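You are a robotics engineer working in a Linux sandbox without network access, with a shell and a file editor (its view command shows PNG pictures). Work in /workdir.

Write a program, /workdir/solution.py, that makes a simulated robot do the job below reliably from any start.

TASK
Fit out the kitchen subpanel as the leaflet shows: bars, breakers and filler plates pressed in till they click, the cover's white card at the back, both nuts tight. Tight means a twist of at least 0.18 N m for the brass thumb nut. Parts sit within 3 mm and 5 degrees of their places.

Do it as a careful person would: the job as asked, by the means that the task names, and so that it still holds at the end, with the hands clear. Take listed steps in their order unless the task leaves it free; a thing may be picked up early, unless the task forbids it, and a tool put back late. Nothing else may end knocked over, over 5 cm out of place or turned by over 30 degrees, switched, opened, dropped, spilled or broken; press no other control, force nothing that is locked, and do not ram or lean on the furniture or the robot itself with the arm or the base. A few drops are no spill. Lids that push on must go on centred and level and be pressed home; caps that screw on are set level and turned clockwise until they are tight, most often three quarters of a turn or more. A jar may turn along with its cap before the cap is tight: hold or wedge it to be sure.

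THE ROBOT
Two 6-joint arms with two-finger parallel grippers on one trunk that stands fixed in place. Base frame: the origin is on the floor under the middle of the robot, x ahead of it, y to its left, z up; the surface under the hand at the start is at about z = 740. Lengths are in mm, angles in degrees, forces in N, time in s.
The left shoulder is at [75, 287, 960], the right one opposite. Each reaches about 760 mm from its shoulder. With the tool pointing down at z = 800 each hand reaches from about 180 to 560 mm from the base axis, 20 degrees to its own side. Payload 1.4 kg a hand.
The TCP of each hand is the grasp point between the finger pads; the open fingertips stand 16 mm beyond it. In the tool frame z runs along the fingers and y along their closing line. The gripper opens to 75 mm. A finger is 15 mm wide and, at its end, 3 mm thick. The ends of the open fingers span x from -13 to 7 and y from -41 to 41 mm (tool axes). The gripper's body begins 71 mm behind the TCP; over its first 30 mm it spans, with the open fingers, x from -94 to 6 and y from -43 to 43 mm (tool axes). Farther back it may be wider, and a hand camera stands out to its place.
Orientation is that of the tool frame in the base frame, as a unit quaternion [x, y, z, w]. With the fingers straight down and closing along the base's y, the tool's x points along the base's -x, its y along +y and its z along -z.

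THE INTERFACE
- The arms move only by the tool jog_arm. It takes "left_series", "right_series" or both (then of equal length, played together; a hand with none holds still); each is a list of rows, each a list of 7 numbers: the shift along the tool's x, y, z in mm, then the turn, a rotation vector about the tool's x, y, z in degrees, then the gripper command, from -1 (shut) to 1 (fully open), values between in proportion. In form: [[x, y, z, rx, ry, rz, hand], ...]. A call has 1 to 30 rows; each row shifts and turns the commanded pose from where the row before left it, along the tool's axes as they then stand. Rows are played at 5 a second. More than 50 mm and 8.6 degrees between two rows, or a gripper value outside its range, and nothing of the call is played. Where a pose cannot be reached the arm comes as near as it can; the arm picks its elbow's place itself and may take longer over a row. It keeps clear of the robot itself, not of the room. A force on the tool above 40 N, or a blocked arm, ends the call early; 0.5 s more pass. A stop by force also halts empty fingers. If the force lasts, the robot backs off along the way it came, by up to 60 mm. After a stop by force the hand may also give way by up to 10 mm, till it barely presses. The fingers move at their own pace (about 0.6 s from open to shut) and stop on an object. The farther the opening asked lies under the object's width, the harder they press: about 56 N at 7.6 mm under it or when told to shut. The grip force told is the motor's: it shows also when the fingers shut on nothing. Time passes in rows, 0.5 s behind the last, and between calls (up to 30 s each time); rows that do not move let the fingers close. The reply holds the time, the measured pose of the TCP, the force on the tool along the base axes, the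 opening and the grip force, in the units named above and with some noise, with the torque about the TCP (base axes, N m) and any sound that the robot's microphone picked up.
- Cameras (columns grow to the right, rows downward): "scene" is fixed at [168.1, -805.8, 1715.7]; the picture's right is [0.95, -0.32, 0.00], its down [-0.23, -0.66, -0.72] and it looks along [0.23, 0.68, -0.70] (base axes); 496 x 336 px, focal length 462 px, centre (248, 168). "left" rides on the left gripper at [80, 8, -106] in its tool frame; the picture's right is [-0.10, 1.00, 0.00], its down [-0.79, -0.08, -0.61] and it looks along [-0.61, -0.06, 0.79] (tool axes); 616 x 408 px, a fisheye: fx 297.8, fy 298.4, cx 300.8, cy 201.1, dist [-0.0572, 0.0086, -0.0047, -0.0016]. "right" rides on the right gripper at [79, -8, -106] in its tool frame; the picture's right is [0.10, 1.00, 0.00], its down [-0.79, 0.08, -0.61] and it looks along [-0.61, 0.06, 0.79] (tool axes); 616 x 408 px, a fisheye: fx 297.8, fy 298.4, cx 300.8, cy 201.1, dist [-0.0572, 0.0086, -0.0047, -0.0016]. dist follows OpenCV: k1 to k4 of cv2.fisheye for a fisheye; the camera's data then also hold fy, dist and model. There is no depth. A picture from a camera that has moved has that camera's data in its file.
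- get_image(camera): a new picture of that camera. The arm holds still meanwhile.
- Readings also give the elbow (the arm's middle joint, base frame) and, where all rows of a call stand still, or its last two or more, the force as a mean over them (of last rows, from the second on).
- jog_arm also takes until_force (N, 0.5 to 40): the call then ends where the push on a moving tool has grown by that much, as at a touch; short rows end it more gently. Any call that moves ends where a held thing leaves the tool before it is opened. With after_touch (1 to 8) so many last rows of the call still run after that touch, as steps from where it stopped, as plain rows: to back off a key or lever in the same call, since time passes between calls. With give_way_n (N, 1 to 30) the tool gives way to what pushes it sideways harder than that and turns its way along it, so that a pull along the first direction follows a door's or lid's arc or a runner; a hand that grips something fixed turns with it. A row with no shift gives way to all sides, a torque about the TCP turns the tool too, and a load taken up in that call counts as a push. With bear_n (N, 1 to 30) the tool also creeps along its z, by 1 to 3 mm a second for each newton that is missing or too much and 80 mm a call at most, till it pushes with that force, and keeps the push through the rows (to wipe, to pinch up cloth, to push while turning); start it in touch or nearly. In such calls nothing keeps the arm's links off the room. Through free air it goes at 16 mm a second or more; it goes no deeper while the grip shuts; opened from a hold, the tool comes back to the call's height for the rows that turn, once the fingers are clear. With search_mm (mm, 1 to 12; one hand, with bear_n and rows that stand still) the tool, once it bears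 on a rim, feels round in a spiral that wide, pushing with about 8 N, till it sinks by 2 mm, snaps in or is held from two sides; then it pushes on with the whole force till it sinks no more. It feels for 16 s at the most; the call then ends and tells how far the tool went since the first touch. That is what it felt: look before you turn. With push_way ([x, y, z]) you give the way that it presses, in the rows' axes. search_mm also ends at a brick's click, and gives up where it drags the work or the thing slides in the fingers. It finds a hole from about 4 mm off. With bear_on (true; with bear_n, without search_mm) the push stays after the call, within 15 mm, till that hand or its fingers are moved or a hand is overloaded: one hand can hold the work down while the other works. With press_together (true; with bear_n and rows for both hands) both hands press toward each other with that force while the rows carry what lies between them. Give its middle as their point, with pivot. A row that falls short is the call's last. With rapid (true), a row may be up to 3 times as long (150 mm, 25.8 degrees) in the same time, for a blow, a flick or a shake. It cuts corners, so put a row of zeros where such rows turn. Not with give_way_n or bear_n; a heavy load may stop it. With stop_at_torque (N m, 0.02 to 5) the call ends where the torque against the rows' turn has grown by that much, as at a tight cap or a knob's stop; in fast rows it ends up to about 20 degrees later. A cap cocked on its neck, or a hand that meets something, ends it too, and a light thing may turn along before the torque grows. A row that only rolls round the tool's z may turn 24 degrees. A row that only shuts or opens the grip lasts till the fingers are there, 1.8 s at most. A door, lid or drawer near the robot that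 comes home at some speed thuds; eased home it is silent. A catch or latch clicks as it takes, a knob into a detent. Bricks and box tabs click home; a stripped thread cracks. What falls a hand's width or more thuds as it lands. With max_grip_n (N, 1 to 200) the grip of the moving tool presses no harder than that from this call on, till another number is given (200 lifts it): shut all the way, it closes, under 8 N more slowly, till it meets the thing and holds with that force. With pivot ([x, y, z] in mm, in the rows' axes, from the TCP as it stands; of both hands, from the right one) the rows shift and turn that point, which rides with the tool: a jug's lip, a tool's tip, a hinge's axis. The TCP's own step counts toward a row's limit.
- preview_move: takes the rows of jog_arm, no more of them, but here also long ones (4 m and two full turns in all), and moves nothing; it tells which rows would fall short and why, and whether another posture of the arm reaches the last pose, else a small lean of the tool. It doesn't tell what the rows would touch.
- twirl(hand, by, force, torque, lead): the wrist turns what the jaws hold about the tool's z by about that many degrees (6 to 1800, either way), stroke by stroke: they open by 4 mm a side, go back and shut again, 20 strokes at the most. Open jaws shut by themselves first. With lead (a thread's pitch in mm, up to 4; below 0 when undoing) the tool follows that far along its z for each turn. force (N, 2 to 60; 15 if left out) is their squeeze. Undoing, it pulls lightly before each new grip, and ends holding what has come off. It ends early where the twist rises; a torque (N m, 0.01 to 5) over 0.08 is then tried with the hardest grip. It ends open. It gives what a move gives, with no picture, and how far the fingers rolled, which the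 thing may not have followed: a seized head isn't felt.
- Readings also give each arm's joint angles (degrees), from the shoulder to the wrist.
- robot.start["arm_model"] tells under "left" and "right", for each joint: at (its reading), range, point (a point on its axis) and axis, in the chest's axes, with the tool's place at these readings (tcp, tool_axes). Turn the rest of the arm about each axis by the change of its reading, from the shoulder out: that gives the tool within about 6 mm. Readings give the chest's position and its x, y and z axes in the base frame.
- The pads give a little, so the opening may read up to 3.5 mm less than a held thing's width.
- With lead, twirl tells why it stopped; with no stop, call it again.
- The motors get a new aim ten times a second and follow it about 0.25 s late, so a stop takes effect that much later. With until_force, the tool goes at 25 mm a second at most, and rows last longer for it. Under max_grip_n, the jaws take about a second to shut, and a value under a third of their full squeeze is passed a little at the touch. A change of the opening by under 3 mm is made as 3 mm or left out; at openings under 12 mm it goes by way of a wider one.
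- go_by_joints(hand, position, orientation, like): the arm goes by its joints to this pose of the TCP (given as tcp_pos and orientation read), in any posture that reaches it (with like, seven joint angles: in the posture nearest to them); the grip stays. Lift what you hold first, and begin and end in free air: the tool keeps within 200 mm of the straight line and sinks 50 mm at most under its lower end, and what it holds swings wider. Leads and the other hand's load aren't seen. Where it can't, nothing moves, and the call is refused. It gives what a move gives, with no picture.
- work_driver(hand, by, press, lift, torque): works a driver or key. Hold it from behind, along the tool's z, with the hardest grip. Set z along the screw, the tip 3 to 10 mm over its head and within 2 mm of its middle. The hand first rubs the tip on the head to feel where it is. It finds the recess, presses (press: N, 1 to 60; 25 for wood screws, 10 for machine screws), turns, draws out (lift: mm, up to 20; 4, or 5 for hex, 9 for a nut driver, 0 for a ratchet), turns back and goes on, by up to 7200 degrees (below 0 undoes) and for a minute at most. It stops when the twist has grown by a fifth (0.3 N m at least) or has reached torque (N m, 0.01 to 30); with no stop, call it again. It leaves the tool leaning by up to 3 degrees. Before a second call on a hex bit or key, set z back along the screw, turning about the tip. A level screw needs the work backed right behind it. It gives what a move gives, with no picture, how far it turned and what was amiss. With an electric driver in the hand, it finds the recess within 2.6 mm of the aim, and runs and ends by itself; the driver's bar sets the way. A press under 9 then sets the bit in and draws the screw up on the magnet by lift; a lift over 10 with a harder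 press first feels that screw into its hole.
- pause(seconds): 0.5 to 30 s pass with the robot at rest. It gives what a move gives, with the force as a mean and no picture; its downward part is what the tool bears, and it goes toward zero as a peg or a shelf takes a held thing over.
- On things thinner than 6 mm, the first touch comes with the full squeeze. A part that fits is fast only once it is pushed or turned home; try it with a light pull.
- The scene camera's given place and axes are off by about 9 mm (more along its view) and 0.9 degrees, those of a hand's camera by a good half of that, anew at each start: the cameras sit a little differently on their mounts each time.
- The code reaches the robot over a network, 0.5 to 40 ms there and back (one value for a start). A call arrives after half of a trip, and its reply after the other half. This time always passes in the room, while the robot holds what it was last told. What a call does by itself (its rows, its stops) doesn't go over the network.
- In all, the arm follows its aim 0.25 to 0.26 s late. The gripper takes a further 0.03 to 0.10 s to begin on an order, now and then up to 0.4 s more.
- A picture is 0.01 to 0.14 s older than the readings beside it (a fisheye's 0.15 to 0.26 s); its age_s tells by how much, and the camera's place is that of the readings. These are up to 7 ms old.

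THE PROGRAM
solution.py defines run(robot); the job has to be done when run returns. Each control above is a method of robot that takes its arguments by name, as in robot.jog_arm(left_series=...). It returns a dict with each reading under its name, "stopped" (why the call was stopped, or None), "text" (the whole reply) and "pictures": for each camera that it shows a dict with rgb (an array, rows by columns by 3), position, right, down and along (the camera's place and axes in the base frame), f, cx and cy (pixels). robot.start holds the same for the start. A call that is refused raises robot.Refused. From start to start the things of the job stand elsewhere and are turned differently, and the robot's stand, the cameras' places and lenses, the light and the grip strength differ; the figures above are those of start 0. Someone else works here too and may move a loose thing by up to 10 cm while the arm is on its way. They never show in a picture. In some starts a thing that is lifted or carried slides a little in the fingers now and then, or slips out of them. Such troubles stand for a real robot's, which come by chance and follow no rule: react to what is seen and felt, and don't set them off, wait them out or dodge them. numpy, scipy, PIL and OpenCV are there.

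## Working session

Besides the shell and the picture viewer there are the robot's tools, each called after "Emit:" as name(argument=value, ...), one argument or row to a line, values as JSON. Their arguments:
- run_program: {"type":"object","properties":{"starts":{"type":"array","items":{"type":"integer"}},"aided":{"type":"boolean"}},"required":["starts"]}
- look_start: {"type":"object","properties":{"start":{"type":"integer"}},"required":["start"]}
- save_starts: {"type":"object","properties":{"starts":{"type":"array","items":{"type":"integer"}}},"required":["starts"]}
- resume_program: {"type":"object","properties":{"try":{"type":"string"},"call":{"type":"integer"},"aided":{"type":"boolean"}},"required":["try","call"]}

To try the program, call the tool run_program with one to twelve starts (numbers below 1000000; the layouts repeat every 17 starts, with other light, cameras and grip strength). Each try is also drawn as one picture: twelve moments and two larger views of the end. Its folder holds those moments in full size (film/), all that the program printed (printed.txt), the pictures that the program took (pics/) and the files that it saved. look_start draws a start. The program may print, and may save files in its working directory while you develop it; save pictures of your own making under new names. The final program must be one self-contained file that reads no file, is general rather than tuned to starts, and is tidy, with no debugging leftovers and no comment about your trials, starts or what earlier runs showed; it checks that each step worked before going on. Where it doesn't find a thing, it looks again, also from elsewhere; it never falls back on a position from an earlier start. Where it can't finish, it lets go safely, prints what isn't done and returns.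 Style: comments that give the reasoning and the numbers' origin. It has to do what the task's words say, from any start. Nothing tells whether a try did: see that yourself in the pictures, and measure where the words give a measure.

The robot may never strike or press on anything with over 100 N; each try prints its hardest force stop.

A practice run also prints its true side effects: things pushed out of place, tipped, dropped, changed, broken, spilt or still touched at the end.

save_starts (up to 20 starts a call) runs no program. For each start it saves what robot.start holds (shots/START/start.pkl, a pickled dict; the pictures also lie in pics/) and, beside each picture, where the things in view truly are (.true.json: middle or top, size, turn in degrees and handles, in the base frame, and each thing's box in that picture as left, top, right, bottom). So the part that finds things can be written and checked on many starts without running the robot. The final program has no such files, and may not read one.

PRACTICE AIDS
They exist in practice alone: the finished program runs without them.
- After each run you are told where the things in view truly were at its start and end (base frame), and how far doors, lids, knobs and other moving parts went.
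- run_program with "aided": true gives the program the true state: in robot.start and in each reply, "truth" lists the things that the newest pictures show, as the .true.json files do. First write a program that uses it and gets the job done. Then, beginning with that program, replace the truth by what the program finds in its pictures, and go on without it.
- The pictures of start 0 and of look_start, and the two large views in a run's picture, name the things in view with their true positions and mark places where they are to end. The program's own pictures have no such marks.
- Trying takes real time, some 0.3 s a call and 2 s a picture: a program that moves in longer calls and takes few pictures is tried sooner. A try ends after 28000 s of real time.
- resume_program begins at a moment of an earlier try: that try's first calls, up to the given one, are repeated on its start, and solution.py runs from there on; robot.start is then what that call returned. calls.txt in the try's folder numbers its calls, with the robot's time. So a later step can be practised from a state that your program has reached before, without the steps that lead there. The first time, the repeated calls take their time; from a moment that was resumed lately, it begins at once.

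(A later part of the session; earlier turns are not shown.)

```bash
cd /workdir; cat src/00* 2>/dev/null; cat src/10_geometry.py src/20_shapes.py src/30_models.py
```

```text
import itertools

import cv2
import numpy as np
from scipy.spatial import ConvexHull
from scipy.spatial.transform import Rotation

# ---------------------------------------------------------------------------------------------
# Poses (4 x 4 matrices, mm and degrees; most helpers take stacks of them as well)
# ---------------------------------------------------------------------------------------------

X, Y, Z = 0, 1, 2
TABLE = 740.0  # height of the bench top in the base frame, from the robot's description


def shift(x=0.0, y=0.0, z=0.0):
    x, y, z = np.broadcast_arrays(x, y, z)
    pose = np.tile(np.eye(4), x.shape + (1, 1))
    pose[..., 0, 3], pose[..., 1, 3], pose[..., 2, 3] = x, y, z
    return pose


def turn(axis, degrees):
    angle = np.radians(degrees)
    i, j = (axis + 1) % 3, (axis + 2) % 3
    pose = np.tile(np.eye(4), np.shape(angle) + (1, 1))
    pose[..., i, i] = pose[..., j, j] = np.cos(angle)
    pose[..., j, i] = np.sin(angle)
    pose[..., i, j] = -pose[..., j, i]
    return pose


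def make_pose(rotation, position):
    pose = shift(*position)
    pose[:3, :3] = rotation
    return pose


def inverse(pose):
    result = pose.copy()
    result[..., :3, :3] = np.swapaxes(pose[..., :3, :3], -1, -2)
    result[..., :3, 3:] = -result[..., :3, :3] @ pose[..., :3, 3:]
    return result


def carry(pose, points):
    """Points of a frame (n x 3, or a single one) in the frame that the pose is given in."""
    points = np.asarray(points, float)
    if points.ndim == 1:
        return pose[..., :3, :3] @ points + pose[..., :3, 3]
    return points @ np.swapaxes(pose[..., :3, :3], -1, -2) + pose[..., None, :3, 3]


def nudge(step, about=(0.0, 0.0, 0.0)):
    """The motion made of a shift step[:3] and a turn step[3:] (radians) round a point."""
    rotation = Rotation.from_rotvec(step[3:]).as_matrix()
    return make_pose(rotation, step[:3] + about - rotation @ about)


def step_of(motion, about=(0.0, 0.0, 0.0)):
    """The inverse of nudge."""
    return np.r_[carry(motion, about) - about, Rotation.from_matrix(motion[:3, :3]).as_rotvec()]


def gap(a, b, about=(0.0, 0.0, 0.0)):
    """Distance (mm) and angle (degrees) between two poses, at a point of their frame."""
    step = step_of(inverse(a) @ b, about)
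    return np.linalg.norm(step[:3]), np.degrees(np.linalg.norm(step[3:]))


def twist_map(pose, about):
    """6 x 6 matrix that takes a small step in a frame's own axes to the same step round a base point."""
    rotation = pose[:3, :3]
    return np.block([[rotation, np.cross(pose[:3, 3] - about, rotation.T).T], [np.zeros((3, 3)), rotation]])


def spread(mm, degrees):
    """Covariance of a step with these standard deviations (one number or one for each axis)."""
    return np.diag(np.r_[np.broadcast_to(mm, 3), np.radians(np.broadcast_to(degrees, 3))] ** 2)


def unit(vectors):
    return vectors / (np.linalg.norm(vectors, axis=-1, keepdims=True) + 1e-12)


def heading(vector):
    return np.degrees(np.arctan2(vector[..., 1], vector[..., 0]))


DOWN = turn(Y, 180)  # the tool pointing straight down and closing along the base's y

# ---------------------------------------------------------------------------------------------
# The arms' geometry, as robot.start["arm_model"] gives it (its third joint never moves)
# ---------------------------------------------------------------------------------------------

SIDES = {"left": 1, "right": -1}
JOINT_AXES = (Z, Y, Y, Y, X, Z)
LINKS = shift(*np.array([[0, 0, 0], [20, 0, 0], [0, 0, 264], [245, 0, 60], [0, 0, -74], [0, 0, 0]], float).T)
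FLANGE = shift(-44, 0, -166.3) @ DOWN
JOINT_LOW = np.array([-140, -88, -70, -178, -88, -118])  # the elbow is kept 6 degrees short of stretched
JOINT_HIGH = np.array([140, 118, 85, -2, 88, 118])


def arm_base(side):
    return shift(60, 300 * SIDES[side], 960)


def joint_frames(base, angles):
    frames = []
    for link, axis, angle in zip(LINKS, JOINT_AXES, np.moveaxis(angles, -1, 0)):
        base = base @ link @ turn(axis, angle)
        frames.append(base)
    return frames


def joint_angles(base, tool):
    """Inverse kinematics with the elbow up; a pose out of reach gets a stretched elbow."""
    wrist = inverse(base) @ tool @ inverse(FLANGE)
    swing = heading(wrist[..., :3, 3])
    wrist = turn(Z, -swing) @ wrist
    pitch = np.arctan2(wrist[..., 0, 2], wrist[..., 2, 2])
    out, up = wrist[..., 0, 3] - 20 + 74 * np.sin(pitch), wrist[..., 2, 3] + 74 * np.cos(pitch)
    upper, fore, span = 264, np.hypot(245, 60), np.hypot(out, up)
    shoulder = np.arctan2(out, up) - np.arccos(np.clip((upper**2 + span**2 - fore**2) / (2 * upper * span), -1, 1))
    elbow = np.arctan2(245, -60) - np.arccos(np.clip((upper**2 + fore**2 - span**2) / (2 * upper * fore), -1, 1))
    lean, roll = -np.arcsin(np.clip(wrist[..., 1, 2], -1, 1)), np.arctan2(wrist[..., 1, 0], wrist[..., 1, 1])
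    return np.stack([swing, *np.degrees([shoulder, elbow, pitch - shoulder - elbow, lean, roll])], -1)


def joint_room(angles):
    """Degrees left to the nearest joint limit."""
    return np.minimum(angles - JOINT_LOW, JOINT_HIGH - angles).min(-1)


# ---------------------------------------------------------------------------------------------
# Shapes: unions of convex solids, used for drawing expected edges and for clearance checks
# ---------------------------------------------------------------------------------------------

ANY, WOOD, PLY, BLACK, GREY, WHITE, STEEL, COPPER, BRASS, RED, GREEN, BLUE, YELLOW = range(13)


def box(material, *spans):
    """A box from three spans; a single number a stands for -a to a."""
    spans = [(-span, span) if np.isscalar(span) else span for span in spans]
    return material, np.array(list(itertools.product(*spans)), float)


def rod(material, x, y, radius, heights, sides=8):
    angles = (np.arange(sides) + 0.5) * 2 * np.pi / sides
    radius = radius * 2 / (1 + np.cos(np.pi / sides))  # so that the polygon's mean radius is the circle's
    return material, np.array([(x + radius * np.cos(a), y + radius * np.sin(a), z) for z in heights for a in angles])


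class Shape:
    """Solids' face planes, and points every few mm along those of their edges that lie on the outside."""

    def __init__(self, solids, pitch=2.0):
        self.corners = np.vstack([corners for _, corners in solids])
        self.materials = np.array([material for material, _ in solids])
        planes, samples, first, self.faces = [], [], 0, []
        for material, corners in solids:
            hull = ConvexHull(corners)
            self.faces += [(material, corners[three], plane[:3]) for three, plane in zip(hull.simplices, hull.equations)]
            planes.append(np.unique(np.round(hull.equations, 5) + 0.0, axis=0))
            for face, corner in itertools.product(range(len(hull.simplices)), range(3)):
                other = hull.neighbors[face, corner]
                normals = hull.equations[[face, other], :3]
                if other > face and normals[0] @ normals[1] < 0.9999:
                    a, b = np.delete(hull.simplices[face], corner)
                    length = np.linalg.norm(corners[a] - corners[b])
                    count = max(1, int(length / (pitch if length < 80 else 2 * pitch)))
                    samples += [(first + a, first + b, (k + 0.5) / count, *normals.ravel()) for k in range(count)]
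            first += len(corners)
        self.planes = np.vstack(planes).astype(np.float32)
        self.plane_solid = np.repeat(np.arange(len(solids)), [len(p) for p in planes])
        self.first_plane = np.searchsorted(self.plane_solid, np.arange(len(solids)))
        samples = np.array(samples)
        self.ends, self.along = samples[:, :2].astype(int), samples[:, 2:3]
        starts, ends = self.corners[self.ends.T]
        points = starts + self.along * (ends - starts)
        outside = self.distance(points) > -0.03
        self.ends, self.along = self.ends[outside], self.along[outside]
        self.points, self.tangents = points[outside], unit(ends - starts)[outside]
        self.normals = samples[outside, 3:].reshape(-1, 2, 3)
        self.low, self.high = self.corners.min(0), self.corners.max(0)
        self.middle = (self.low + self.high) / 2
        self.radius = np.linalg.norm(self.corners - self.middle, axis=1).max()

    def distance(self, points):
        """Signed distance of points from the shape (on the short side near its edges)."""
        heights = self.planes[:, :3] @ points.T.astype(np.float32) + self.planes[:, 3:]
        return np.maximum.reduceat(heights, self.first_plane).min(0)

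    def dots(self, pitch):
        """Points strewn over the outside, about that far apart, with their normals and materials."""
        random, dots = np.random.default_rng(0), []
        for material, (a, b, c), normal in self.faces:
            count = int(np.linalg.norm(np.cross(b - a, c - a)) / 2 / pitch**2 + random.random())
            dots += [(*point, *normal, material) for point in random.dirichlet((1, 1, 1), count) @ (a, b, c)]
        dots = np.array(dots)
        dots = dots[self.distance(dots[:, :3] + 0.02 * dots[:, 3:6]) > 0]
        return dots[:, :3], dots[:, 3:6], dots[:, 6].astype(int)

    def cast(self, origin, rays):
        """Depth, material and normal where rays from one origin first meet the shape."""
        slope = self.planes[:, :3] @ rays.T.astype(np.float32)
        slope[slope == 0] = 1e-9
        depth = -(self.planes @ np.append(origin, 1).astype(np.float32))[:, None] / slope
        entry = np.where(slope < 0, depth, np.float32(-1e9))
        near = np.maximum.reduceat(entry, self.first_plane)
        far = np.minimum.reduceat(np.where(slope > 0, depth, np.float32(1e9)), self.first_plane)
        near[(near > far) | (near < 0)] = np.inf
        solid = near.argmin(0)
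        face = np.where(self.plane_solid[:, None] == solid, entry, np.float32(-2e9)).argmax(0)
        return near.min(0), self.materials[solid], self.planes[face, :3]


class Body:
    """A shape at a pose."""

    def __init__(self, shape, pose):
        self.shape, self.pose = shape, pose


def cast(origin, rays, bodies):
    """Depth, index of the body, material and normal of the first hit of each ray."""
    depth, index = np.full(len(rays), 1e6), np.full(len(rays), -1)
    material, normal = np.full(len(rays), ANY), np.zeros((len(rays), 3))
    for number, body in enumerate(bodies):
        pose = body.pose
        middle = carry(pose, body.shape.middle) - origin
        tangent = middle @ middle - body.shape.radius**2
        near = np.arange(len(rays)) if tangent < 0 else np.flatnonzero(rays @ middle > np.sqrt(tangent))
        if len(near):
            hit, stuff, facing = body.shape.cast(carry(inverse(pose), origin), rays[near] @ pose[:3, :3])
            first = hit < depth[near]
            near = near[first]
            depth[near], index[near], material[near] = hit[first], number, stuff[first]
            normal[near] = facing[first] @ pose[:3, :3].T
    return depth, index, material, normal


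# The kit's parts, measured in hand-camera pictures. Each frame has z up from the foot; in the
# enclosure and the cover x runs from slot 1 to slot 10 and y points to the back (the bus side).

SLOT_PITCH = 19.0
STUD = np.array([112.0, 80.0])  # one stud stands here, the other opposite
RIM = 55.5  # height of the enclosure's wall
BOARD = 9.0  # thickness of the carrier's board


def enclosure_solids():
    solids = [box(GREY, 135, 105, (0, 2)), box(BLACK, 98.3, 39.5, (1, 8.5)), box(COPPER, 94.5, (16, 34.5), (3, 9.3))]
    for k in (-1, 1):
        solids += [
            box(GREY, 135, (103 * k, 105 * k), (0, RIM)),
            box(GREY, (133 * k, 135 * k), 105, (0, RIM)),
            box(GREY, (100 * k, 134 * k), (68.5 * k, 104 * k), (RIM - 3, RIM)),
            box(BLACK, 98.5, (39.7 * k, 43.3 * k), (1, 14.5)),
            rod(GREEN, 40 * k, -66, 1.8, (1, 9.7)),
            rod(WHITE, 56 * k, 66, 1.8, (1, 9.7)),
            rod(STEEL, *(STUD * k), 3, (RIM - 1, 71)),
        ]
    stabs = (np.arange(10) - 4.5) * SLOT_PITCH
    return solids + [box(COPPER, (x - 0.8, x + 0.8), (18.4, 32), (4, 17.7)) for x in stabs]


def cover_solids():
    sheet = (0, 2.5)
    solids = [box(WHITE, 95.2, (34.2, 83), (1, 2.6)), box(YELLOW, (-10, 70), (-87, -53), (1, 2.6))]
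    for k in (-1, 1):
        solids += [
            box(GREY, 139, (22 * k, 109 * k), sheet),
            box(GREY, (95.3 * k, 139 * k), 109, sheet),
            rod(BLACK, 120 * k, 0, 8.6, (1, 23), 16),
            rod(BLACK, 120 * k, 0, 10.6, (22, 26), 16),
            rod(ANY, *(STUD * k), 4, (-0.05, 2.55), 12),  # a hole, drawn as a patch of unknown colour
        ]
    return solids


def breaker_solids(colour, poles):
    half = poles * SLOT_PITCH / 2 - 0.7
    solids = [
        box(BLACK, half, 38, (0, 43.8)),
        box(colour, half + 0.05, 20.9, (43, 57.6)),
        box(colour, half - 3.2, (3.3, 10.7), (57, 67)),
    ]
    for x in (np.arange(poles) - (poles - 1) / 2) * SLOT_PITCH:
        solids += [rod(BRASS, x, -29.2, 3.7, (43, 44.8)), box(BRASS, (x - 3.8, x + 3.8), (-38.1, -37), (25, 36.6))]
    return solids


def bar_solids(colour, metal, hole):
    return [
        box(colour, hole + 7, 8, (0, 7.4)),
        box(colour, hole - 8.3, 7.9, (1, 12.7)),
        box(metal, hole - 10, 6.1, (12, 22)),
        *[rod(ANY, k * hole, 0, 2.25, (-0.05, 7.45)) for k in (-1, 1)],
    ]


def filler_solids():
    return [box(WHITE, 8.8, 24.4, (7, 15)), box(WHITE, 8, 21, (0, 8))]


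def nut_solids():
    return [rod(BRASS, 0, 0, 12.7, (0, 16), 24), rod(ANY, 0, 0, 2.9, (-0.05, 16.05))]


def carrier_solids():
    return [box(WOOD, 155, 125, (0, BOARD))]


# A finger's cross-sections in the tool frame (z, x from, x to, y from, y to; y from its pad),
# measured in side views of one hand by the other: a wedge whose back slopes away from the camera.
FINGER = np.array([
    [15.3, -4.8, 6.0, 0, 2.75], [0.3, -18.2, 6.15, 0, 5.3], [-11.4, -28.5, 6.3, 0.7, 7.25],
    [-29.7, -44.9, 6.45, 1.9, 14.65], [-42.7, -56.5, 6.6, 2.7, 19.9], [-62, -92, 6.6, 4, 23], [-71, -94, 6.6, 4, 23],
])
FINGER_TIP = 16.0


def finger_solids(sign):
    rings = [[(x, sign * y, row[0]) for x in row[1:3] for y in row[3:]] for row in FINGER]
    return [(BLACK, np.array(a + b)) for a, b in zip(rings, rings[1:])]


FINGERS = {sign: Shape(finger_solids(sign), 3.0) for sign in (-1, 1)}
PALM = Shape([
    box(BLACK, (-94, 6), 43, (-101, -71)),
    rod(BLACK, -44, 0, 30, (-200, -100)),
    box(BLACK, (-15, 70), 14, (-122, -102)),  # the camera's stalk
    box(BLACK, (64, 100), 26, (-126, -90)),  # the camera
], 8.0)


def finger_poses(opening):
    return [(FINGERS[sign], shift(y=sign * opening / 2)) for sign in (-1, 1)]
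```

```bash
cd /workdir; cat src/40_vision.py src/50_belief.py
```

```text
# ---------------------------------------------------------------------------------------------
# Pictures
# ---------------------------------------------------------------------------------------------

# A colour is told by ln(red / green), ln(blue / green) and ln(brightness), less the bench top's,
# which takes out the camera's tint and exposure. These are the materials' means, measured so.
COLOURS = np.array([
    [0, 0, 0], [0, 0.02, -0.05], [-0.03, 0.07, 0.12], [-0.05, 0.17, -1.1], [-0.11, 0.23, -0.28], [-0.09, 0.19, 0.17], [-0.06, 0.16, -0.25],
    [0.4, -0.15, -0.65], [0.12, -0.38, -0.38], [0.75, 0.12, -0.72], [-0.55, -0.23, -0.76], [-0.4, 0.66, -0.55],
    [0.06, -0.9, -0.38],
])
BENCH_COLOUR = np.array([0.13, -0.24, 5.0])  # its usual value, where the estimate starts
GRIPPER_OUTLINE = np.array([(110, 285), (500, 285), (500, 350), (450, 408), (160, 408), (110, 350)])  # in pixels


def colour_features(image):
    logs = np.log(image + 8)
    return np.dstack([logs[..., 0] - logs[..., 1], logs[..., 2] - logs[..., 1], logs.mean(-1)])


def material_scores(features):
    """Per pixel and material, the log likelihood less that of the likeliest material."""
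    scores = np.zeros(features.shape[:2] + (len(COLOURS),), np.float32)
    warm = np.array([0.035, -0.05, -0.2])  # shade is lit by the wood, so it is darker and warmer
    for material in range(WOOD, len(COLOURS)):
        pale = np.append(COLOURS[material, :2] - COLOURS[GREY, :2], 0) * 0.2  # gloss and print wash a colour out
        cover = np.diag([0.03, 0.03, 0.3]) ** 2 + np.outer(warm, warm) + np.outer(pale, pale)
        whiten = np.linalg.inv(np.linalg.cholesky(cover))
        off = cv2.transform(features, np.c_[whiten, -whiten @ COLOURS[material]].astype(np.float32))
        squares = cv2.transform(off * off, np.ones((1, 3), np.float32))
        scores[..., material] = np.log(np.linalg.det(whiten)) - 5 * np.log1p(squares / 7)  # Student's t
    scores[..., 1:] -= scores[..., 1:].max(-1, keepdims=True)
    return np.maximum(scores, -6).astype(np.float16)


class View:
    """One picture of a hand camera, with what the arm read when it was taken."""

    def __init__(self, picture, arm):
        self.arm, self.opening, self.slack = arm, arm.opening, arm.slack.copy()
        axes = Rotation.from_matrix(np.array([picture["right"], picture["down"], picture["along"]]).T).as_matrix()
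        self.read = make_pose(axes, picture["position"]) @ inverse(arm.given_mount)
        self.focal, self.centre = np.array([picture["f"], picture["fy"]]), np.array([picture["cx"], picture["cy"]])
        self.lens = np.append(np.asarray(picture["dist"])[::-1], 1)
        self.image = cv2.GaussianBlur(picture["rgb"].astype(np.float32), (0, 0), 0.6)
        rows, columns = np.indices(self.image.shape[:2])
        clear = (np.hypot(columns - self.centre[0], rows - self.centre[1]) < 290).astype(np.uint8)  # the image circle
        cv2.fillPoly(clear, [GRIPPER_OUTLINE.astype(np.int32)], 0)
        self.clear = cv2.erode(clear, np.ones((7, 7), np.uint8), borderValue=0) > 0
        features = colour_features(self.image)
        arm.learn_bench_colour(features[self.clear][::7])
        self.scores = material_scores(features - arm.bench_colour.astype(np.float32))

    @property
    def pose(self):
        return self.arm.true_pose(self.read, self.slack) @ self.arm.mount

    def fingers(self):
        """The fingers in the camera's frame."""
        return [Body(shape, inverse(self.arm.mount) @ pose) for shape, pose in finger_poses(self.opening)]

    def project(self, points):
        """Pixels of points in the camera's frame (OpenCV's fisheye model)."""
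        radius = np.hypot(points[..., 0], points[..., 1]) + 1e-9
        angle = np.minimum(np.arctan2(radius, points[..., 2]), 1.3)
        return self.centre + self.focal * points[..., :2] * (angle * np.polyval(self.lens, angle**2) / radius)[..., None]

    def rays(self, pixels):
        flat = (pixels - self.centre) / self.focal
        angle = radius = np.linalg.norm(flat, axis=-1, keepdims=True) + 1e-9
        for _ in range(6):
            angle = np.minimum(radius / np.polyval(self.lens, angle**2), 1.3)
        return np.concatenate([flat / radius * np.sin(angle), np.cos(angle)], -1)

    def cells(self, pixels):
        """Row and column indices of pixels, kept inside the picture."""
        cells = np.clip(np.rint(pixels).astype(int), 0, np.array(self.clear.shape[::-1]) - 1)
        return cells[..., 1], cells[..., 0]


class Edges:
    """The points on a body's edges that a view should show, with the materials on either side.

    The body and the others, which hide it or lie behind it, are given in the camera's frame.
    """

    def __init__(self, view, body, others, most=400):
        shape, rotation = body.shape, body.pose[:3, :3]
        points = carry(body.pose, shape.points)
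        facing = np.einsum("nki,ni->nk", shape.normals @ rotation.T, points) < 0
        smooth = facing.all(1) & (np.einsum("ni,ni->n", *shape.normals.transpose(1, 0, 2)) > 0.6)
        pixels = view.project(points)
        chosen = np.flatnonzero(facing.any(1) & ~smooth & view.clear[view.cells(pixels)])
        chosen = np.random.default_rng(0).permutation(chosen)[: 2 * most]
        points, pixels, depth = points[chosen], pixels[chosen], np.linalg.norm(points[chosen], axis=1)
        run = view.project(points + shape.tangents[chosen] @ rotation.T) - pixels
        across = unit(run[:, ::-1] * (-1, 1))
        # Rays just beside the edge tell whether it shows; those 2 px off, whether another edge blurs it.
        beside = view.rays(pixels + np.array([-2.2, -0.4, 0.4, 2.2])[:, None, None] * across)
        hit, index, material, normal = (
            values.reshape(4, len(chosen), *values.shape[1:])
            for values in cast(np.zeros(3), beside.reshape(-1, 3), [body, *others])
        )
        alike = (material[1:] == material[:-1]) & (index[1:] == index[:-1])
        alike &= (np.sum(normal[1:] * normal[:-1], -1) > 0.6) | (index[1:] < 0)
        shown = ((index[1:3] == 0) & (np.abs(hit[1:3] - depth) < 4)).any(0) & (hit[1:3].min(0) > depth - 4)
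        shown &= ~alike[1] | (np.abs(hit[1] - hit[2]) > 5)
        shown &= np.linalg.norm(run, axis=1) * depth / view.focal[0] > 0.3  # not seen end on
        self.view, self.samples, self.pixels, self.across = view, chosen[shown], pixels[shown], across[shown]
        self.materials, self.depth, points = material[1:3, shown], depth[shown], points[shown]
        self.trust = np.where((alike[0] & alike[2])[shown], 1.0, 0.35)
        self.trust *= np.where(self.materials[0] == self.materials[1], 0.4, 1.0)  # told by shading alone
        self.line = np.unique(shape.ends[self.samples] @ (10000, 1), return_inverse=True)[1]
        # Pixels across the edge for each mm of shift and radian of turn round the body's middle.
        self.pull = np.stack([((view.project(points + 0.01 * axis) - self.pixels) * self.across).sum(1)
                              for axis in rotation.T], 1) / 0.01
        self.jacobian = np.hstack([self.pull, np.cross(shape.points[self.samples] - shape.middle, self.pull)])

    def scan(self, reach):
        """Offsets across the edges, every half pixel, how edge-like (0 to 1) each is, and its exact place."""
        offsets = np.arange(-reach - 1, reach + 1.1, 0.5)
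        line = self.pixels[:, None] + offsets[:, None] * self.across[:, None]
        along = self.across[:, None, ::-1] * (-1, 1)
        colours = sum(cv2.remap(self.view.image, (line + k * along).astype(np.float32), None, cv2.INTER_LINEAR,
                                borderMode=cv2.BORDER_REPLICATE) for k in (-1, 0, 1)) / 3
        slope = np.linalg.norm(colours[:, 2:] - colours[:, :-2], axis=2)
        before, slope, after = slope[:, :-2], slope[:, 1:-1], slope[:, 2:]
        offsets, line = offsets[2:-2], line[:, 2:-2]
        places = offsets + 0.25 * (before - after) / np.minimum(before - 2 * slope + after, -1e-6)
        strength = slope**2 / (slope**2 + 50) * ((slope >= before) & (slope > after))  # grain gives slopes up to 4
        fit = [[self.view.scores[(*self.view.cells(line + side * self.across[:, None]), material[:, None])]
                .astype(np.float32) for material in self.materials] for side in (-2, 2)]
        right_way = fit[0][0] + fit[1][1] - fit[0][1] - fit[1][0]
        strength *= np.exp(0.17 * (fit[0][0] + fit[1][1]) + 0.3 * np.clip(right_way, -3, 0))
        return offsets, strength, places


def search_step(edges, offsets, strength, mean, cover):
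    """The step that lays the most edge points on edges, by sampling ever closer round the best."""
    random = np.random.default_rng(1)
    root, weight = np.linalg.cholesky(cover), edges.trust * min(0.5, 120 / edges.trust.sum())
    base, pixels = edges.jacobian @ mean, edges.jacobian @ root
    centre, scatter = np.zeros(6), 1.4 * np.eye(6)
    for _ in range(7):
        blur = max(0.7, 0.25 * np.sqrt(np.mean(np.sum((pixels @ scatter) ** 2, 1))))
        table = blur_peaks(strength, blur)
        trials = centre + random.standard_normal((500, 6)) @ scatter.T
        trials[0] = centre
        columns = np.clip(np.rint((base + trials @ pixels.T - offsets[0]) * 2).astype(int), 0, len(offsets) - 1)
        worth = table[np.arange(len(base)), columns] @ weight - 0.25 * np.sum(trials**2, 1)
        best = trials[np.argsort(-worth)[:20]]
        centre, scatter = best.mean(0), np.linalg.cholesky(1.5 * np.cov(best.T) + 1e-6 * np.eye(6))
    return mean + root @ centre


def blur_peaks(strength, blur):
    """Each peak widened to a tent of its own height, falling to nothing over about 2.5 blurs."""
    table, fall = strength.copy(), np.exp(-0.35 / blur)
    for k in range(1, table.shape[1]):
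        np.maximum(table[:, k], fall * table[:, k - 1], out=table[:, k])
        np.maximum(table[:, -k - 1], fall * table[:, -k], out=table[:, -k - 1])
    return table


class Fit:
    """A body laid onto the edges of a picture, starting from a pose whose error has a known covariance.

    step is the correction in the body's frame; information and pull are the normal equations that
    the picture adds; match is the share of the expected edges that were found, and size their number.
    """

    def __init__(self, view, body, others, cover, sift=None):
        self.step, self.match, self.size = np.zeros(6), 0.0, 0.0
        self.information, self.pull = np.zeros((6, 6)), np.zeros(6)
        stiffness, doubt = np.linalg.inv(cover), cover
        for _ in range(4):
            edges = Edges(view, Body(body.shape, body.pose @ nudge(self.step, body.shape.middle)), others)
            if sift:
                edges.trust *= sift(edges)
            if edges.trust.sum() < 4:
                self.match = self.size = 0.0
                return
            scatter = np.sqrt(np.einsum("ni,ij,nj->n", edges.jacobian, doubt, edges.jacobian))
            offsets, strength, places = edges.scan(int(np.clip(3 * np.percentile(scatter, 80) + 2, 4, 26)))
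            step = np.zeros(6)
            if np.percentile(scatter, 80) > 1.0:
                step = search_step(edges, offsets, strength, step, doubt)
            step = self.refine(edges, strength, places, step, stiffness)
            self.step = step_of(nudge(self.step) @ nudge(step))
            self.edges = edges
            if np.percentile(np.abs(edges.jacobian @ step), 90) < 1.0:
                break
            doubt = np.linalg.inv(stiffness + self.information / 30)
        self.surprise = self.step @ stiffness @ self.step

    def refine(self, edges, strength, places, step, stiffness):
        jacobian, rows = edges.jacobian, np.arange(len(strength))
        # The points of one edge share its error (0.2 px, and 0.2 mm in the model), so an edge counts as two.
        variance = 0.2**2 + (0.2 * edges.view.focal[0] / edges.depth) ** 2
        for width in (1.6, 1.2, 0.9, 0.7, 0.6, 0.6):
            off = places - (jacobian @ step)[:, None]
            nearest = (strength / (1 + (off / width / 1.5) ** 2)).argmax(1)
            found, off = strength[rows, nearest], off[rows, nearest]
            weight = edges.trust * found / (1 + (off / width) ** 2) ** 2
            weight /= 0.3**2 + variance * np.bincount(edges.line, weight)[edges.line] / 2
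            self.information = jacobian.T @ (jacobian * weight[:, None])
            self.pull = jacobian.T @ (weight * off) + self.information @ (self.step + step)
            step = np.linalg.solve(self.information + stiffness, self.pull) - self.step
        self.size = edges.trust.sum()
        self.match = edges.trust @ (found / (1 + (off / 1.2) ** 4)) / self.size
        self.off, self.weight = off, weight
        return step


# ---------------------------------------------------------------------------------------------
# What is known: one Kalman filter over the arms' errors and the poses of all things
# ---------------------------------------------------------------------------------------------


class Belief:
    """Joint covariance of its members' errors. Each member keeps its own estimate and can correct it."""

    def __init__(self):
        self.cover, self.members = np.zeros((0, 0)), []

    def join(self, member, cover):
        member.block = slice(len(self.cover), len(self.cover) + len(cover))
        self.cover = np.pad(self.cover, (0, len(cover)))
        self.cover[member.block, member.block] = cover
        self.members.append(member)

    def rows(self, member, matrix):
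        """A matrix over one member's errors, widened to all errors."""
        wide = np.zeros((len(matrix), len(self.cover)))
        wide[:, member.block] = matrix
        return wide

    def redefine(self, member, rows, noise):
        """The member's errors become these combinations of all errors, plus new noise."""
        self.cover[member.block] = rows @ self.cover
        self.cover[:, member.block] = self.cover @ rows.T
        self.loosen(member, noise)

    def loosen(self, member, noise):
        self.cover[member.block, member.block] += noise

    def doubt(self, rows):
        return rows @ self.cover @ rows.T

    def update(self, rows, information, pull):
        """Take in a measurement of rows @ errors, given by its normal equations."""
        shared = self.cover @ rows.T
        gain = shared @ np.linalg.inv(np.eye(len(rows)) + information @ rows @ shared)
        self.cover -= gain @ information @ shared.T
        self.cover = (self.cover + self.cover.T) / 2
        correction = gain @ pull
        for member in self.members:
            member.correct(correction[member.block])

    def measure(self, rows, values, deviations):
        information = np.diag(1 / np.broadcast_to(deviations, len(rows)) ** 2)
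        self.update(rows, information, information @ values)


class Thing:
    """A thing of the job. It rests in the room, or rides on a parent: an arm or another thing."""

    def __init__(self, belief, name, shape):
        self.belief, self.name, self.shape = belief, name, shape
        self.parent, self.local = None, None  # no pose until it is found
        belief.join(self, np.eye(6))

    @property
    def pose(self):
        return self.local if self.parent is None else self.parent.pose @ self.local

    @property
    def middle(self):
        return carry(self.pose, self.shape.middle)

    def correct(self, step):
        if self.local is not None:
            self.local = self.local @ nudge(step, self.shape.middle)

    def twist_map(self, about):
        return twist_map(self.pose @ shift(*self.shape.middle), about)

    def twist_rows(self, about):
        """How the errors move the thing, as a step round a base point."""
        rows = self.belief.rows(self, self.twist_map(about))
        return rows if self.parent is None else rows + self.parent.twist_rows(about)

    def rows_from(self, other):
        """How the errors move the thing, in its own frame, as seen from an arm or another thing."""
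        middle = self.middle
        rows = self.twist_rows(middle) - (0 if other is None else other.twist_rows(middle))
        return np.linalg.solve(self.twist_map(middle), rows)

    def put(self, local, parent, cover):
        """Start anew from this pose."""
        self.local, self.parent = local, parent
        self.belief.redefine(self, self.belief.rows(self, np.zeros((6, 6))), cover)

    def hand_over(self, parent, noise):
        """From now on it rides on another parent (None: it rests)."""
        self.belief.redefine(self, self.rows_from(parent), noise)
        self.local = self.pose if parent is None else inverse(parent.pose) @ self.pose
        self.parent = parent

    def lay(self, up, height):
        """It is known to lie flat, with this axis of its own up and its middle at that height."""
        rows, up = self.twist_rows(self.middle), self.pose[:3, :3] @ up
        self.belief.measure(rows[2:5], [height - self.middle[Z], up[Y], -up[X]], [0.15, 0.001, 0.001])
```

```bash
cd /workdir; cat src/60_arm.py src/70_world.py tools/dev.py
```

```text
# ---------------------------------------------------------------------------------------------
# The arms
# ---------------------------------------------------------------------------------------------

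# The motors' readings miss the true joint angles by an offset, by sag under gravity and by play in
# the gears. The sizes come from fitting this model to camera poses seen in pictures.
BACKLASH = np.array([0.15, 0.04, 0.06, 0.1, 0.08, 0.4])  # degrees that a joint trails its motor
PLAY = np.array([0.1, 0.05, 0.06, 0.1, 0.1, 0.25])  # what is left of the play, degrees
LINK_MASSES = (0.0, 1.2, 1.0, 0.35, 0.35, 0.7)  # kg, rough: they only scale the sag
LINK_MIDDLES = ((0, 0, 0), (0, 0, 132), (122, 0, 30), (0, 0, 0), (0, 0, 0), (-4, 0, -56))
OFFSETS, LOOSE, SAG, BASE, TIP = slice(0, 6), slice(6, 12), slice(12, 18), slice(18, 24), slice(24, 27)


class Arm:
    """One arm: its errors as far as they are known, and its moves, given as true poses of the tool."""

    def __init__(self, robot, side, belief):
        self.robot, self.side, self.belief, self.base = robot, side, belief, arm_base(side)
        s = SIDES[side]  # the camera's place in the tool frame, from the robot's description
        axes = [[-0.0975 * s, -0.787, -0.6093], [0.9952, -0.0777 * s, -0.0592 * s], [-0.0008 * s, -0.612, 0.7908]]
        self.mount = self.given_mount = make_pose(Rotation.from_matrix(axes).as_matrix(), (79.6, 7.9 * s, -105.7))
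        self.bench_colour, self.pictures_taken = BENCH_COLOUR.copy(), 0
        self.errors, self.slack, self.held, self.grip = np.zeros(27), np.zeros(6), None, 1.0
        self.errors[SAG][3] = 0.8
        belief.join(self, np.diag(np.r_[
            [0.8, 1.0, 1.0, 2.5, 2.0, 3.5], PLAY, [0.001, 0.05, 0.15, 0.4, 0.4, 0.001],
            [9, 6, 7], np.radians([0.25, 0.3, 0.001]), [0.7, 0.7, 0.7]] ** 2))
        self.angles = None
        self.take_reading(robot.start)

    # ----- where it truly is

    def torques(self, frames):
        """Gravity's torque on each joint, N m."""
        weights = [(carry(frame, middle), mass) for frame, middle, mass in zip(frames, LINK_MIDDLES, LINK_MASSES)]
        return np.array([
            sum(np.cross(point - frame[:3, 3], (0, 0, -9.81e-3 * mass)) for point, mass in weights[k:]) @ frame[:3, axis]
            for k, (frame, axis) in enumerate(zip(frames, JOINT_AXES))])

    def true_pose(self, read, slack):
        angles, errors = joint_angles(self.base, read), self.errors
        sag = errors[SAG] * self.torques(joint_frames(self.base, angles))
        angles = angles + errors[OFFSETS] + errors[LOOSE] + sag - BACKLASH * slack
        return joint_frames(self.base @ nudge(errors[BASE]), angles)[-1] @ FLANGE @ shift(*errors[TIP])

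    @property
    def pose(self):
        if self.known_pose is None:
            self.known_pose = self.true_pose(self.read, self.slack)
        return self.known_pose

    def correct(self, step):
        self.errors += step
        self.known_pose = None

    def twist_rows(self, about):
        frames = joint_frames(self.base, self.angles + self.errors[OFFSETS])
        joints = np.radians([twist_map(frame, about)[:, 3 + axis] for frame, axis in zip(frames, JOINT_AXES)]).T
        return self.belief.rows(self, np.hstack([
            joints, joints, joints * self.torques(frames), twist_map(self.base, about), twist_map(self.pose, about)[:, :3]]))

    def take_reading(self, reply):
        self.read = make_pose(Rotation.from_quat(reply[self.side + "_orientation"]).as_matrix(), reply[self.side + "_tcp_pos"])
        self.opening, self.force = reply[self.side + "_grip_width"], np.array(reply[self.side + "_ft_force"])
        self.reply = reply
        self.pass_through(joint_angles(self.base, self.read))

    def pass_through(self, angles):
        """A joint that has moved trails its motor, its play is drawn anew, and the model drifts a little."""
        if self.angles is not None:
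            moved = angles - self.angles
            self.slack = np.clip(self.slack + moved / np.maximum(BACKLASH, 0.15), -1, 1)
            keep, noise = np.ones(len(self.errors)), np.zeros(len(self.errors))
            keep[LOOSE] = 0.95 * np.exp(-np.abs(moved) / 1.5)
            noise[LOOSE] = PLAY**2 * (1 - keep[LOOSE] ** 2)
            noise[OFFSETS] = 0.005**2 * np.abs(moved)
            self.errors *= keep
            self.belief.redefine(self, self.belief.rows(self, np.diag(keep)), np.diag(noise))
        self.angles, self.known_pose = angles, None

    def reading_for(self, pose):
        """What the motors have to read for the tool to be truly at this pose."""
        read = pose @ inverse(self.pose) @ self.read
        for _ in range(3):
            slack = np.clip(self.slack + (joint_angles(self.base, read) - self.angles) / np.maximum(BACKLASH, 0.15), -1, 1)
            read = read @ inverse(self.true_pose(read, slack)) @ pose
        return read

    def motor_angles(self, poses):
        """The same as joint angles, roughly (to half a degree) but for many poses at once."""
        return joint_angles(self.base @ nudge(self.errors[BASE]), poses) - self.errors[OFFSETS]

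    # ----- its camera

    def learn_bench_colour(self, features):
        """The bench fills much of every picture: follow the commonest colour near the last estimate."""
        colour = self.bench_colour
        for _ in range(4):
            bench = features[(np.abs(features - colour) < (0.06, 0.06, 1.0)).all(1)]
            if len(bench) < 1500:
                return
            colour = np.append(np.median(bench[:, :2], 0), np.percentile(bench[:, 2], 60))
        self.pictures_taken += 1
        self.bench_colour += (colour - self.bench_colour) / min(self.pictures_taken, 8)

    def picture(self):
        return View(self.robot.get_image(camera=self.side)["pictures"][self.side], self)

    def find_mount(self, views):
        """The camera sits some 4 mm and 0.3 degrees off its given place; the fingers' outline tells how."""
        half = views[0].opening / 2
        shape = Shape([(stuff, corners + (0, sign * half, 0)) for sign in (-1, 1) for stuff, corners in finger_solids(sign)], 1.5)
        rows = np.linalg.inv(twist_map(shift(*shape.middle), self.mount[:3, 3]))
        cover = rows @ spread(3.7, 0.3) @ rows.T

        def outline(edges):
            points = shape.points[edges.samples]
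            return (edges.materials == ANY).any(0) & (points[:, Z] > np.where(points[:, X] > 0, -42, -29))

        body = Body(shape, inverse(self.given_mount))
        best = max((Fit(view, body, [], cover, outline) for view in views), key=lambda fit: fit.match * fit.size)
        body.pose = body.pose @ nudge(best.step, shape.middle)
        fits = [Fit(view, body, [], cover / 100, outline) for view in views]
        stiffness = np.linalg.inv(cover)
        step = np.linalg.solve(stiffness + sum(fit.information for fit in fits),
                               sum(fit.pull for fit in fits) - stiffness @ best.step)
        self.mount = inverse(body.pose @ nudge(step, shape.middle))
        return best.match

    # ----- its moves

    def play(self, path, **options):
        """Play poses, as the motors read them, one to a row. Tells whether all were played."""
        path = [self.read, *path]
        steps = [step_of(inverse(a) @ b) for a, b in zip(path, path[1:])]
        rows = [[*step[:3].tolist(), *np.degrees(step[3:]).tolist(), self.grip] for step in steps]
        for first in range(0, len(rows), 30):
            self.take_reading(self.robot.jog_arm(**{self.side + "_series": rows[first:first + 30]}, **options))
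            if self.reply["stopped"]:
                return False
        return True

    @staticmethod
    def between(start, end, mm=40.0, degrees=7.0):
        """Poses on the straight way, no farther apart than that."""
        step = step_of(inverse(start) @ end)
        count = int(max(np.linalg.norm(step[:3]) / mm, np.degrees(np.linalg.norm(step[3:])) / degrees)) + 1
        return [start @ nudge(step * (k + 1) / count) for k in range(count)]

    def line(self, pose, mm=25.0, **options):
        path = self.between(self.read, self.reading_for(pose), mm)
        return self.play(path + path[-1:], **options)  # a still row, since pictures are a quarter second old

    def swing(self, pose):
        """Move with all joints turning evenly, which stays within reach wherever both ends are."""
        start, end = self.angles, joint_angles(self.base, self.reading_for(pose))
        for count in itertools.count(1):
            path = joint_frames(self.base, np.linspace(start, end, count + 1))[-1] @ FLANGE
            if all(np.less(gap(a, b), (45, 8)).all() for a, b in zip(path, path[1:])):
                return self.play([*path[1:], path[-1]])

    def set_opening(self, opening, **options):
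        self.grip = float(np.clip(opening / 37.5 - 1, -1, 1))
        return self.play([self.read] * 3, **options)


# ---------------------------------------------------------------------------------------------
# The work place
# ---------------------------------------------------------------------------------------------

BREAKERS = {"black": BLACK, "red": RED, "yellow": YELLOW, "blue": BLUE, "green": GREEN}
SHAPES = {
    "enclosure": Shape(enclosure_solids()), "cover": Shape(cover_solids()), "carrier": Shape(carrier_solids()),
    "neutral bar": Shape(bar_solids(WHITE, STEEL, 56)), "ground bar": Shape(bar_solids(GREEN, COPPER, 40)),
    "filler": Shape(filler_solids()), "nut": Shape(nut_solids()),
    **{f"{name} breaker": Shape(breaker_solids(colour, 2 if colour == BLACK else 1)) for name, colour in BREAKERS.items()},
}
KIT = ("enclosure", "cover", "carrier", "black breaker", "red breaker", "red breaker", "yellow breaker", "blue breaker",
       "green breaker", "blue breaker", "neutral bar", "ground bar", "nut", "nut", "filler", "filler")


class World:
    """The arms and the things, kept up to date from the pictures."""

    def __init__(self, robot):
        self.robot, self.belief = robot, Belief()
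        self.arms = {side: Arm(robot, side, self.belief) for side in SIDES}
        self.things = [Thing(self.belief, name, SHAPES[name]) for name in KIT]
        self.enclosure, self.cover, self.carrier = self.things[:3]

    def found(self):
        return [thing for thing in self.things if thing.local is not None]

    def fit(self, view, thing, extra=0.0, pose=None):
        camera = inverse(view.pose)
        others = [Body(other.shape, camera @ other.pose) for other in self.found() if other is not thing]
        cover = self.belief.doubt(thing.rows_from(view.arm)) + spread(0.1, 0.05) + extra
        return Fit(view, Body(thing.shape, camera @ (thing.pose if pose is None else pose)), others + view.fingers(), cover)

    def take_in(self, view, things=None):
        """Correct the belief by all things that the view shows, the largest in the picture first."""
        fits, camera = {}, view.pose[:3, 3]
        for thing in sorted(things or self.found(), key=lambda t: np.linalg.norm(t.middle - camera) / t.shape.radius):
            self.belief.loosen(thing, spread(0.05, np.degrees(0.05 / thing.shape.radius)))  # the models' own error
            fit = fits[thing] = self.fit(view, thing)
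            if fit.size > 12 and fit.match > 0.3 and fit.surprise < 60:
                self.belief.update(thing.rows_from(view.arm), fit.information, fit.pull)
        return fits

    def look(self, arm, things=None):
        self.view = arm.picture()
        return self.take_in(self.view, things)


import sys,os,pickle,time
sys.path.insert(0,'/workdir/tools')
np.set_printoptions(precision=1,suppress=True,linewidth=190)
TN={'subpanel enclosure':'enclosure','subpanel cover':'cover','breaker carrier':'carrier','black double breaker':'black breaker','white neutral bar':'neutral bar','green ground bar':'ground bar','white filler plate':'filler','brass thumb nut':'nut'}
def tname(n): return TN.get(n,n.replace(' single',''))
_log=None
def log(*a):
    global _log
    if _log is None: _log=open('log.txt','a')
    print(*a,file=_log,flush=True)
def truth_pose(t):
    return shift(*t['centre'][:2],t['foot_top_z'][0])@turn(Z,t['yaw']+(90 if 'carrier' in t['name'] else 0))
def init_truth(w,tr):
    for t in tr:
        if t['tilt']>2 or 'leaflet' in t['name']: continue
        th=next((x for x in w.things if x.name==tname(t['name']) and x.local is None),None)
        if th: th.put(truth_pose(t),None,spread([.5,.5,.3],[.05,.05,.6]))
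def draw(w,view,z=2,things=None,fits=None):
    im=cv2.resize(view.image[...,::-1],None,fx=z,fy=z,interpolation=cv2.INTER_CUBIC)
    im=(255*(np.clip(im,0,255)/255.)**.8).astype(np.uint8);cam=inverse(view.pose)
    B={t:Body(t.shape,cam@t.pose) for t in w.found()}
    for t in things or w.found():
        e=Edges(view,B[t],[b for o,b in B.items() if o is not t]+view.fingers(),3000)
        for x,y in np.rint((e.pixels+.5)*z-.5).astype(int): im[y:y+(z+1)//2,x:x+(z+1)//2]=(255,0,255)
    return im
def bootstrap(w,robot):
    import fit0,json
    d=json.load(open('/workdir/v/dim.json'));d.update(floor=2,H=55.5,plz=8.5,railz=14.5,busz=9.3,stabz=17.7,pinz=9.7,cz=9)
    tr=[t for t in robot.start['truth'] if 'leaflet' not in t['name']];init_truth(w,tr);th=fit0.truth_things(tr,d)
    for side,a in w.arms.items():
        p=dict(robot.start['pictures'][side]);mask=fit0.hand_mask(side,16);C=fit0.coarse(p,fit0.campose(p),th,mask);C,q,n=fit0.fitcam(p,C,th,mask)
        v=View(p,a);a.find_mount([v]);o=v.pose[:3,3]
        w.belief.measure(a.twist_rows(o),step_of(C@inverse(v.pose),o),np.array([3,3,3,.01,.01,.01]));w.take_in(v)
def s6(T):
    d=step_of(T);d[3:]*=57.3;return d
NP=[0]
def see(w,a,tag='',save=False,things=None):
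    p0=a.pose;f=w.look(a,things)
    log('  look',tag,s6(inverse(p0)@a.pose),' '.join('%s:%d/%d/%d'%(th.name[:3],100*x.match,x.size,x.surprise) for th,x in f.items() if x.size>12)[:90])
    if save: cv2.imwrite('o%03d_%s.jpg'%(NP[0],tag),draw(w,w.view));NP[0]+=1
    return f
def said(a):
    t=a.reply['text'];return 't%.1f '%a.reply['t']+(a.reply['stopped'] or '')+' '+' '.join(l for l in t.split('\n') if not l.startswith(('left_','right_','t:','chest','truth','left joints','right joints','stops so far','stopped')))[:300]
def hover(a,p,yaw,pitch=0): return shift(*p)@turn(Z,yaw)@turn(Y,-pitch)@DOWN
def room(a,T): return joint_room(a.motor_angles(T))
def go(a,T):
    if room(a,T)<2: log('UNREACH',T[:3,3],a.motor_angles(T));raise RuntimeError
    a.swing(T)
def settle(a,T,tol=.6,n=4):
    for _ in range(n):
        if gap(a.pose,T)[0]<tol and gap(a.pose,T)[1]<.6: break
        a.line(T)
def reach(a,T):
    r=T[:2,3]-a.base[:2,3];h=heading(r)
    for t in range(0,45,3):
        U=T.copy();U[:3,:3]=(turn(Z,h)@turn(Y,-t)@turn(Z,-h))[:3,:3]@T[:3,:3]
        if room(a,U)>3: return U
    return T
class Counted:
    def __init__(s,robot): s.r,s.n,s.start,s.Refused=robot,0,robot.start,robot.Refused
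    def __getattr__(s,k):
        if k.startswith('_') or k=='r': raise AttributeError(k)
        def call(**kw):
            s.n+=1;return getattr(s.r,k)(**kw)
        return call
class _P(pickle.Pickler):
    def persistent_id(s,o):
        if isinstance(o,Counted): return ('robot',)
        if isinstance(o,Shape):
            for k,v in SHAPES.items():
                if v is o: return ('shape',k)
        if isinstance(o,type) and globals().get(o.__name__) is o and o.__module__==__name__: return ('class',o.__name__)
def checkpoint(w,tag):
    with open('ck_%d_%s.pkl'%(w.robot.n,tag),'wb') as f: _P(f).dump(w)
    log('checkpoint',w.robot.n,tag)
def restore(path,robot):
    class U(pickle.Unpickler):
        def persistent_load(s,i): return robot if i[0]=='robot' else SHAPES[i[1]] if i[0]=='shape' else globals()[i[1]]
    robot.n=int(path.split('ck_')[1].split('_')[0]);return U(open(path,'rb')).load()
def bear(a,f,n=6,**k):
    a.play([a.read]*n,bear_n=f,push_way=(a.pose[:3,:3].T@[0,0,-1]).tolist(),**k)
```

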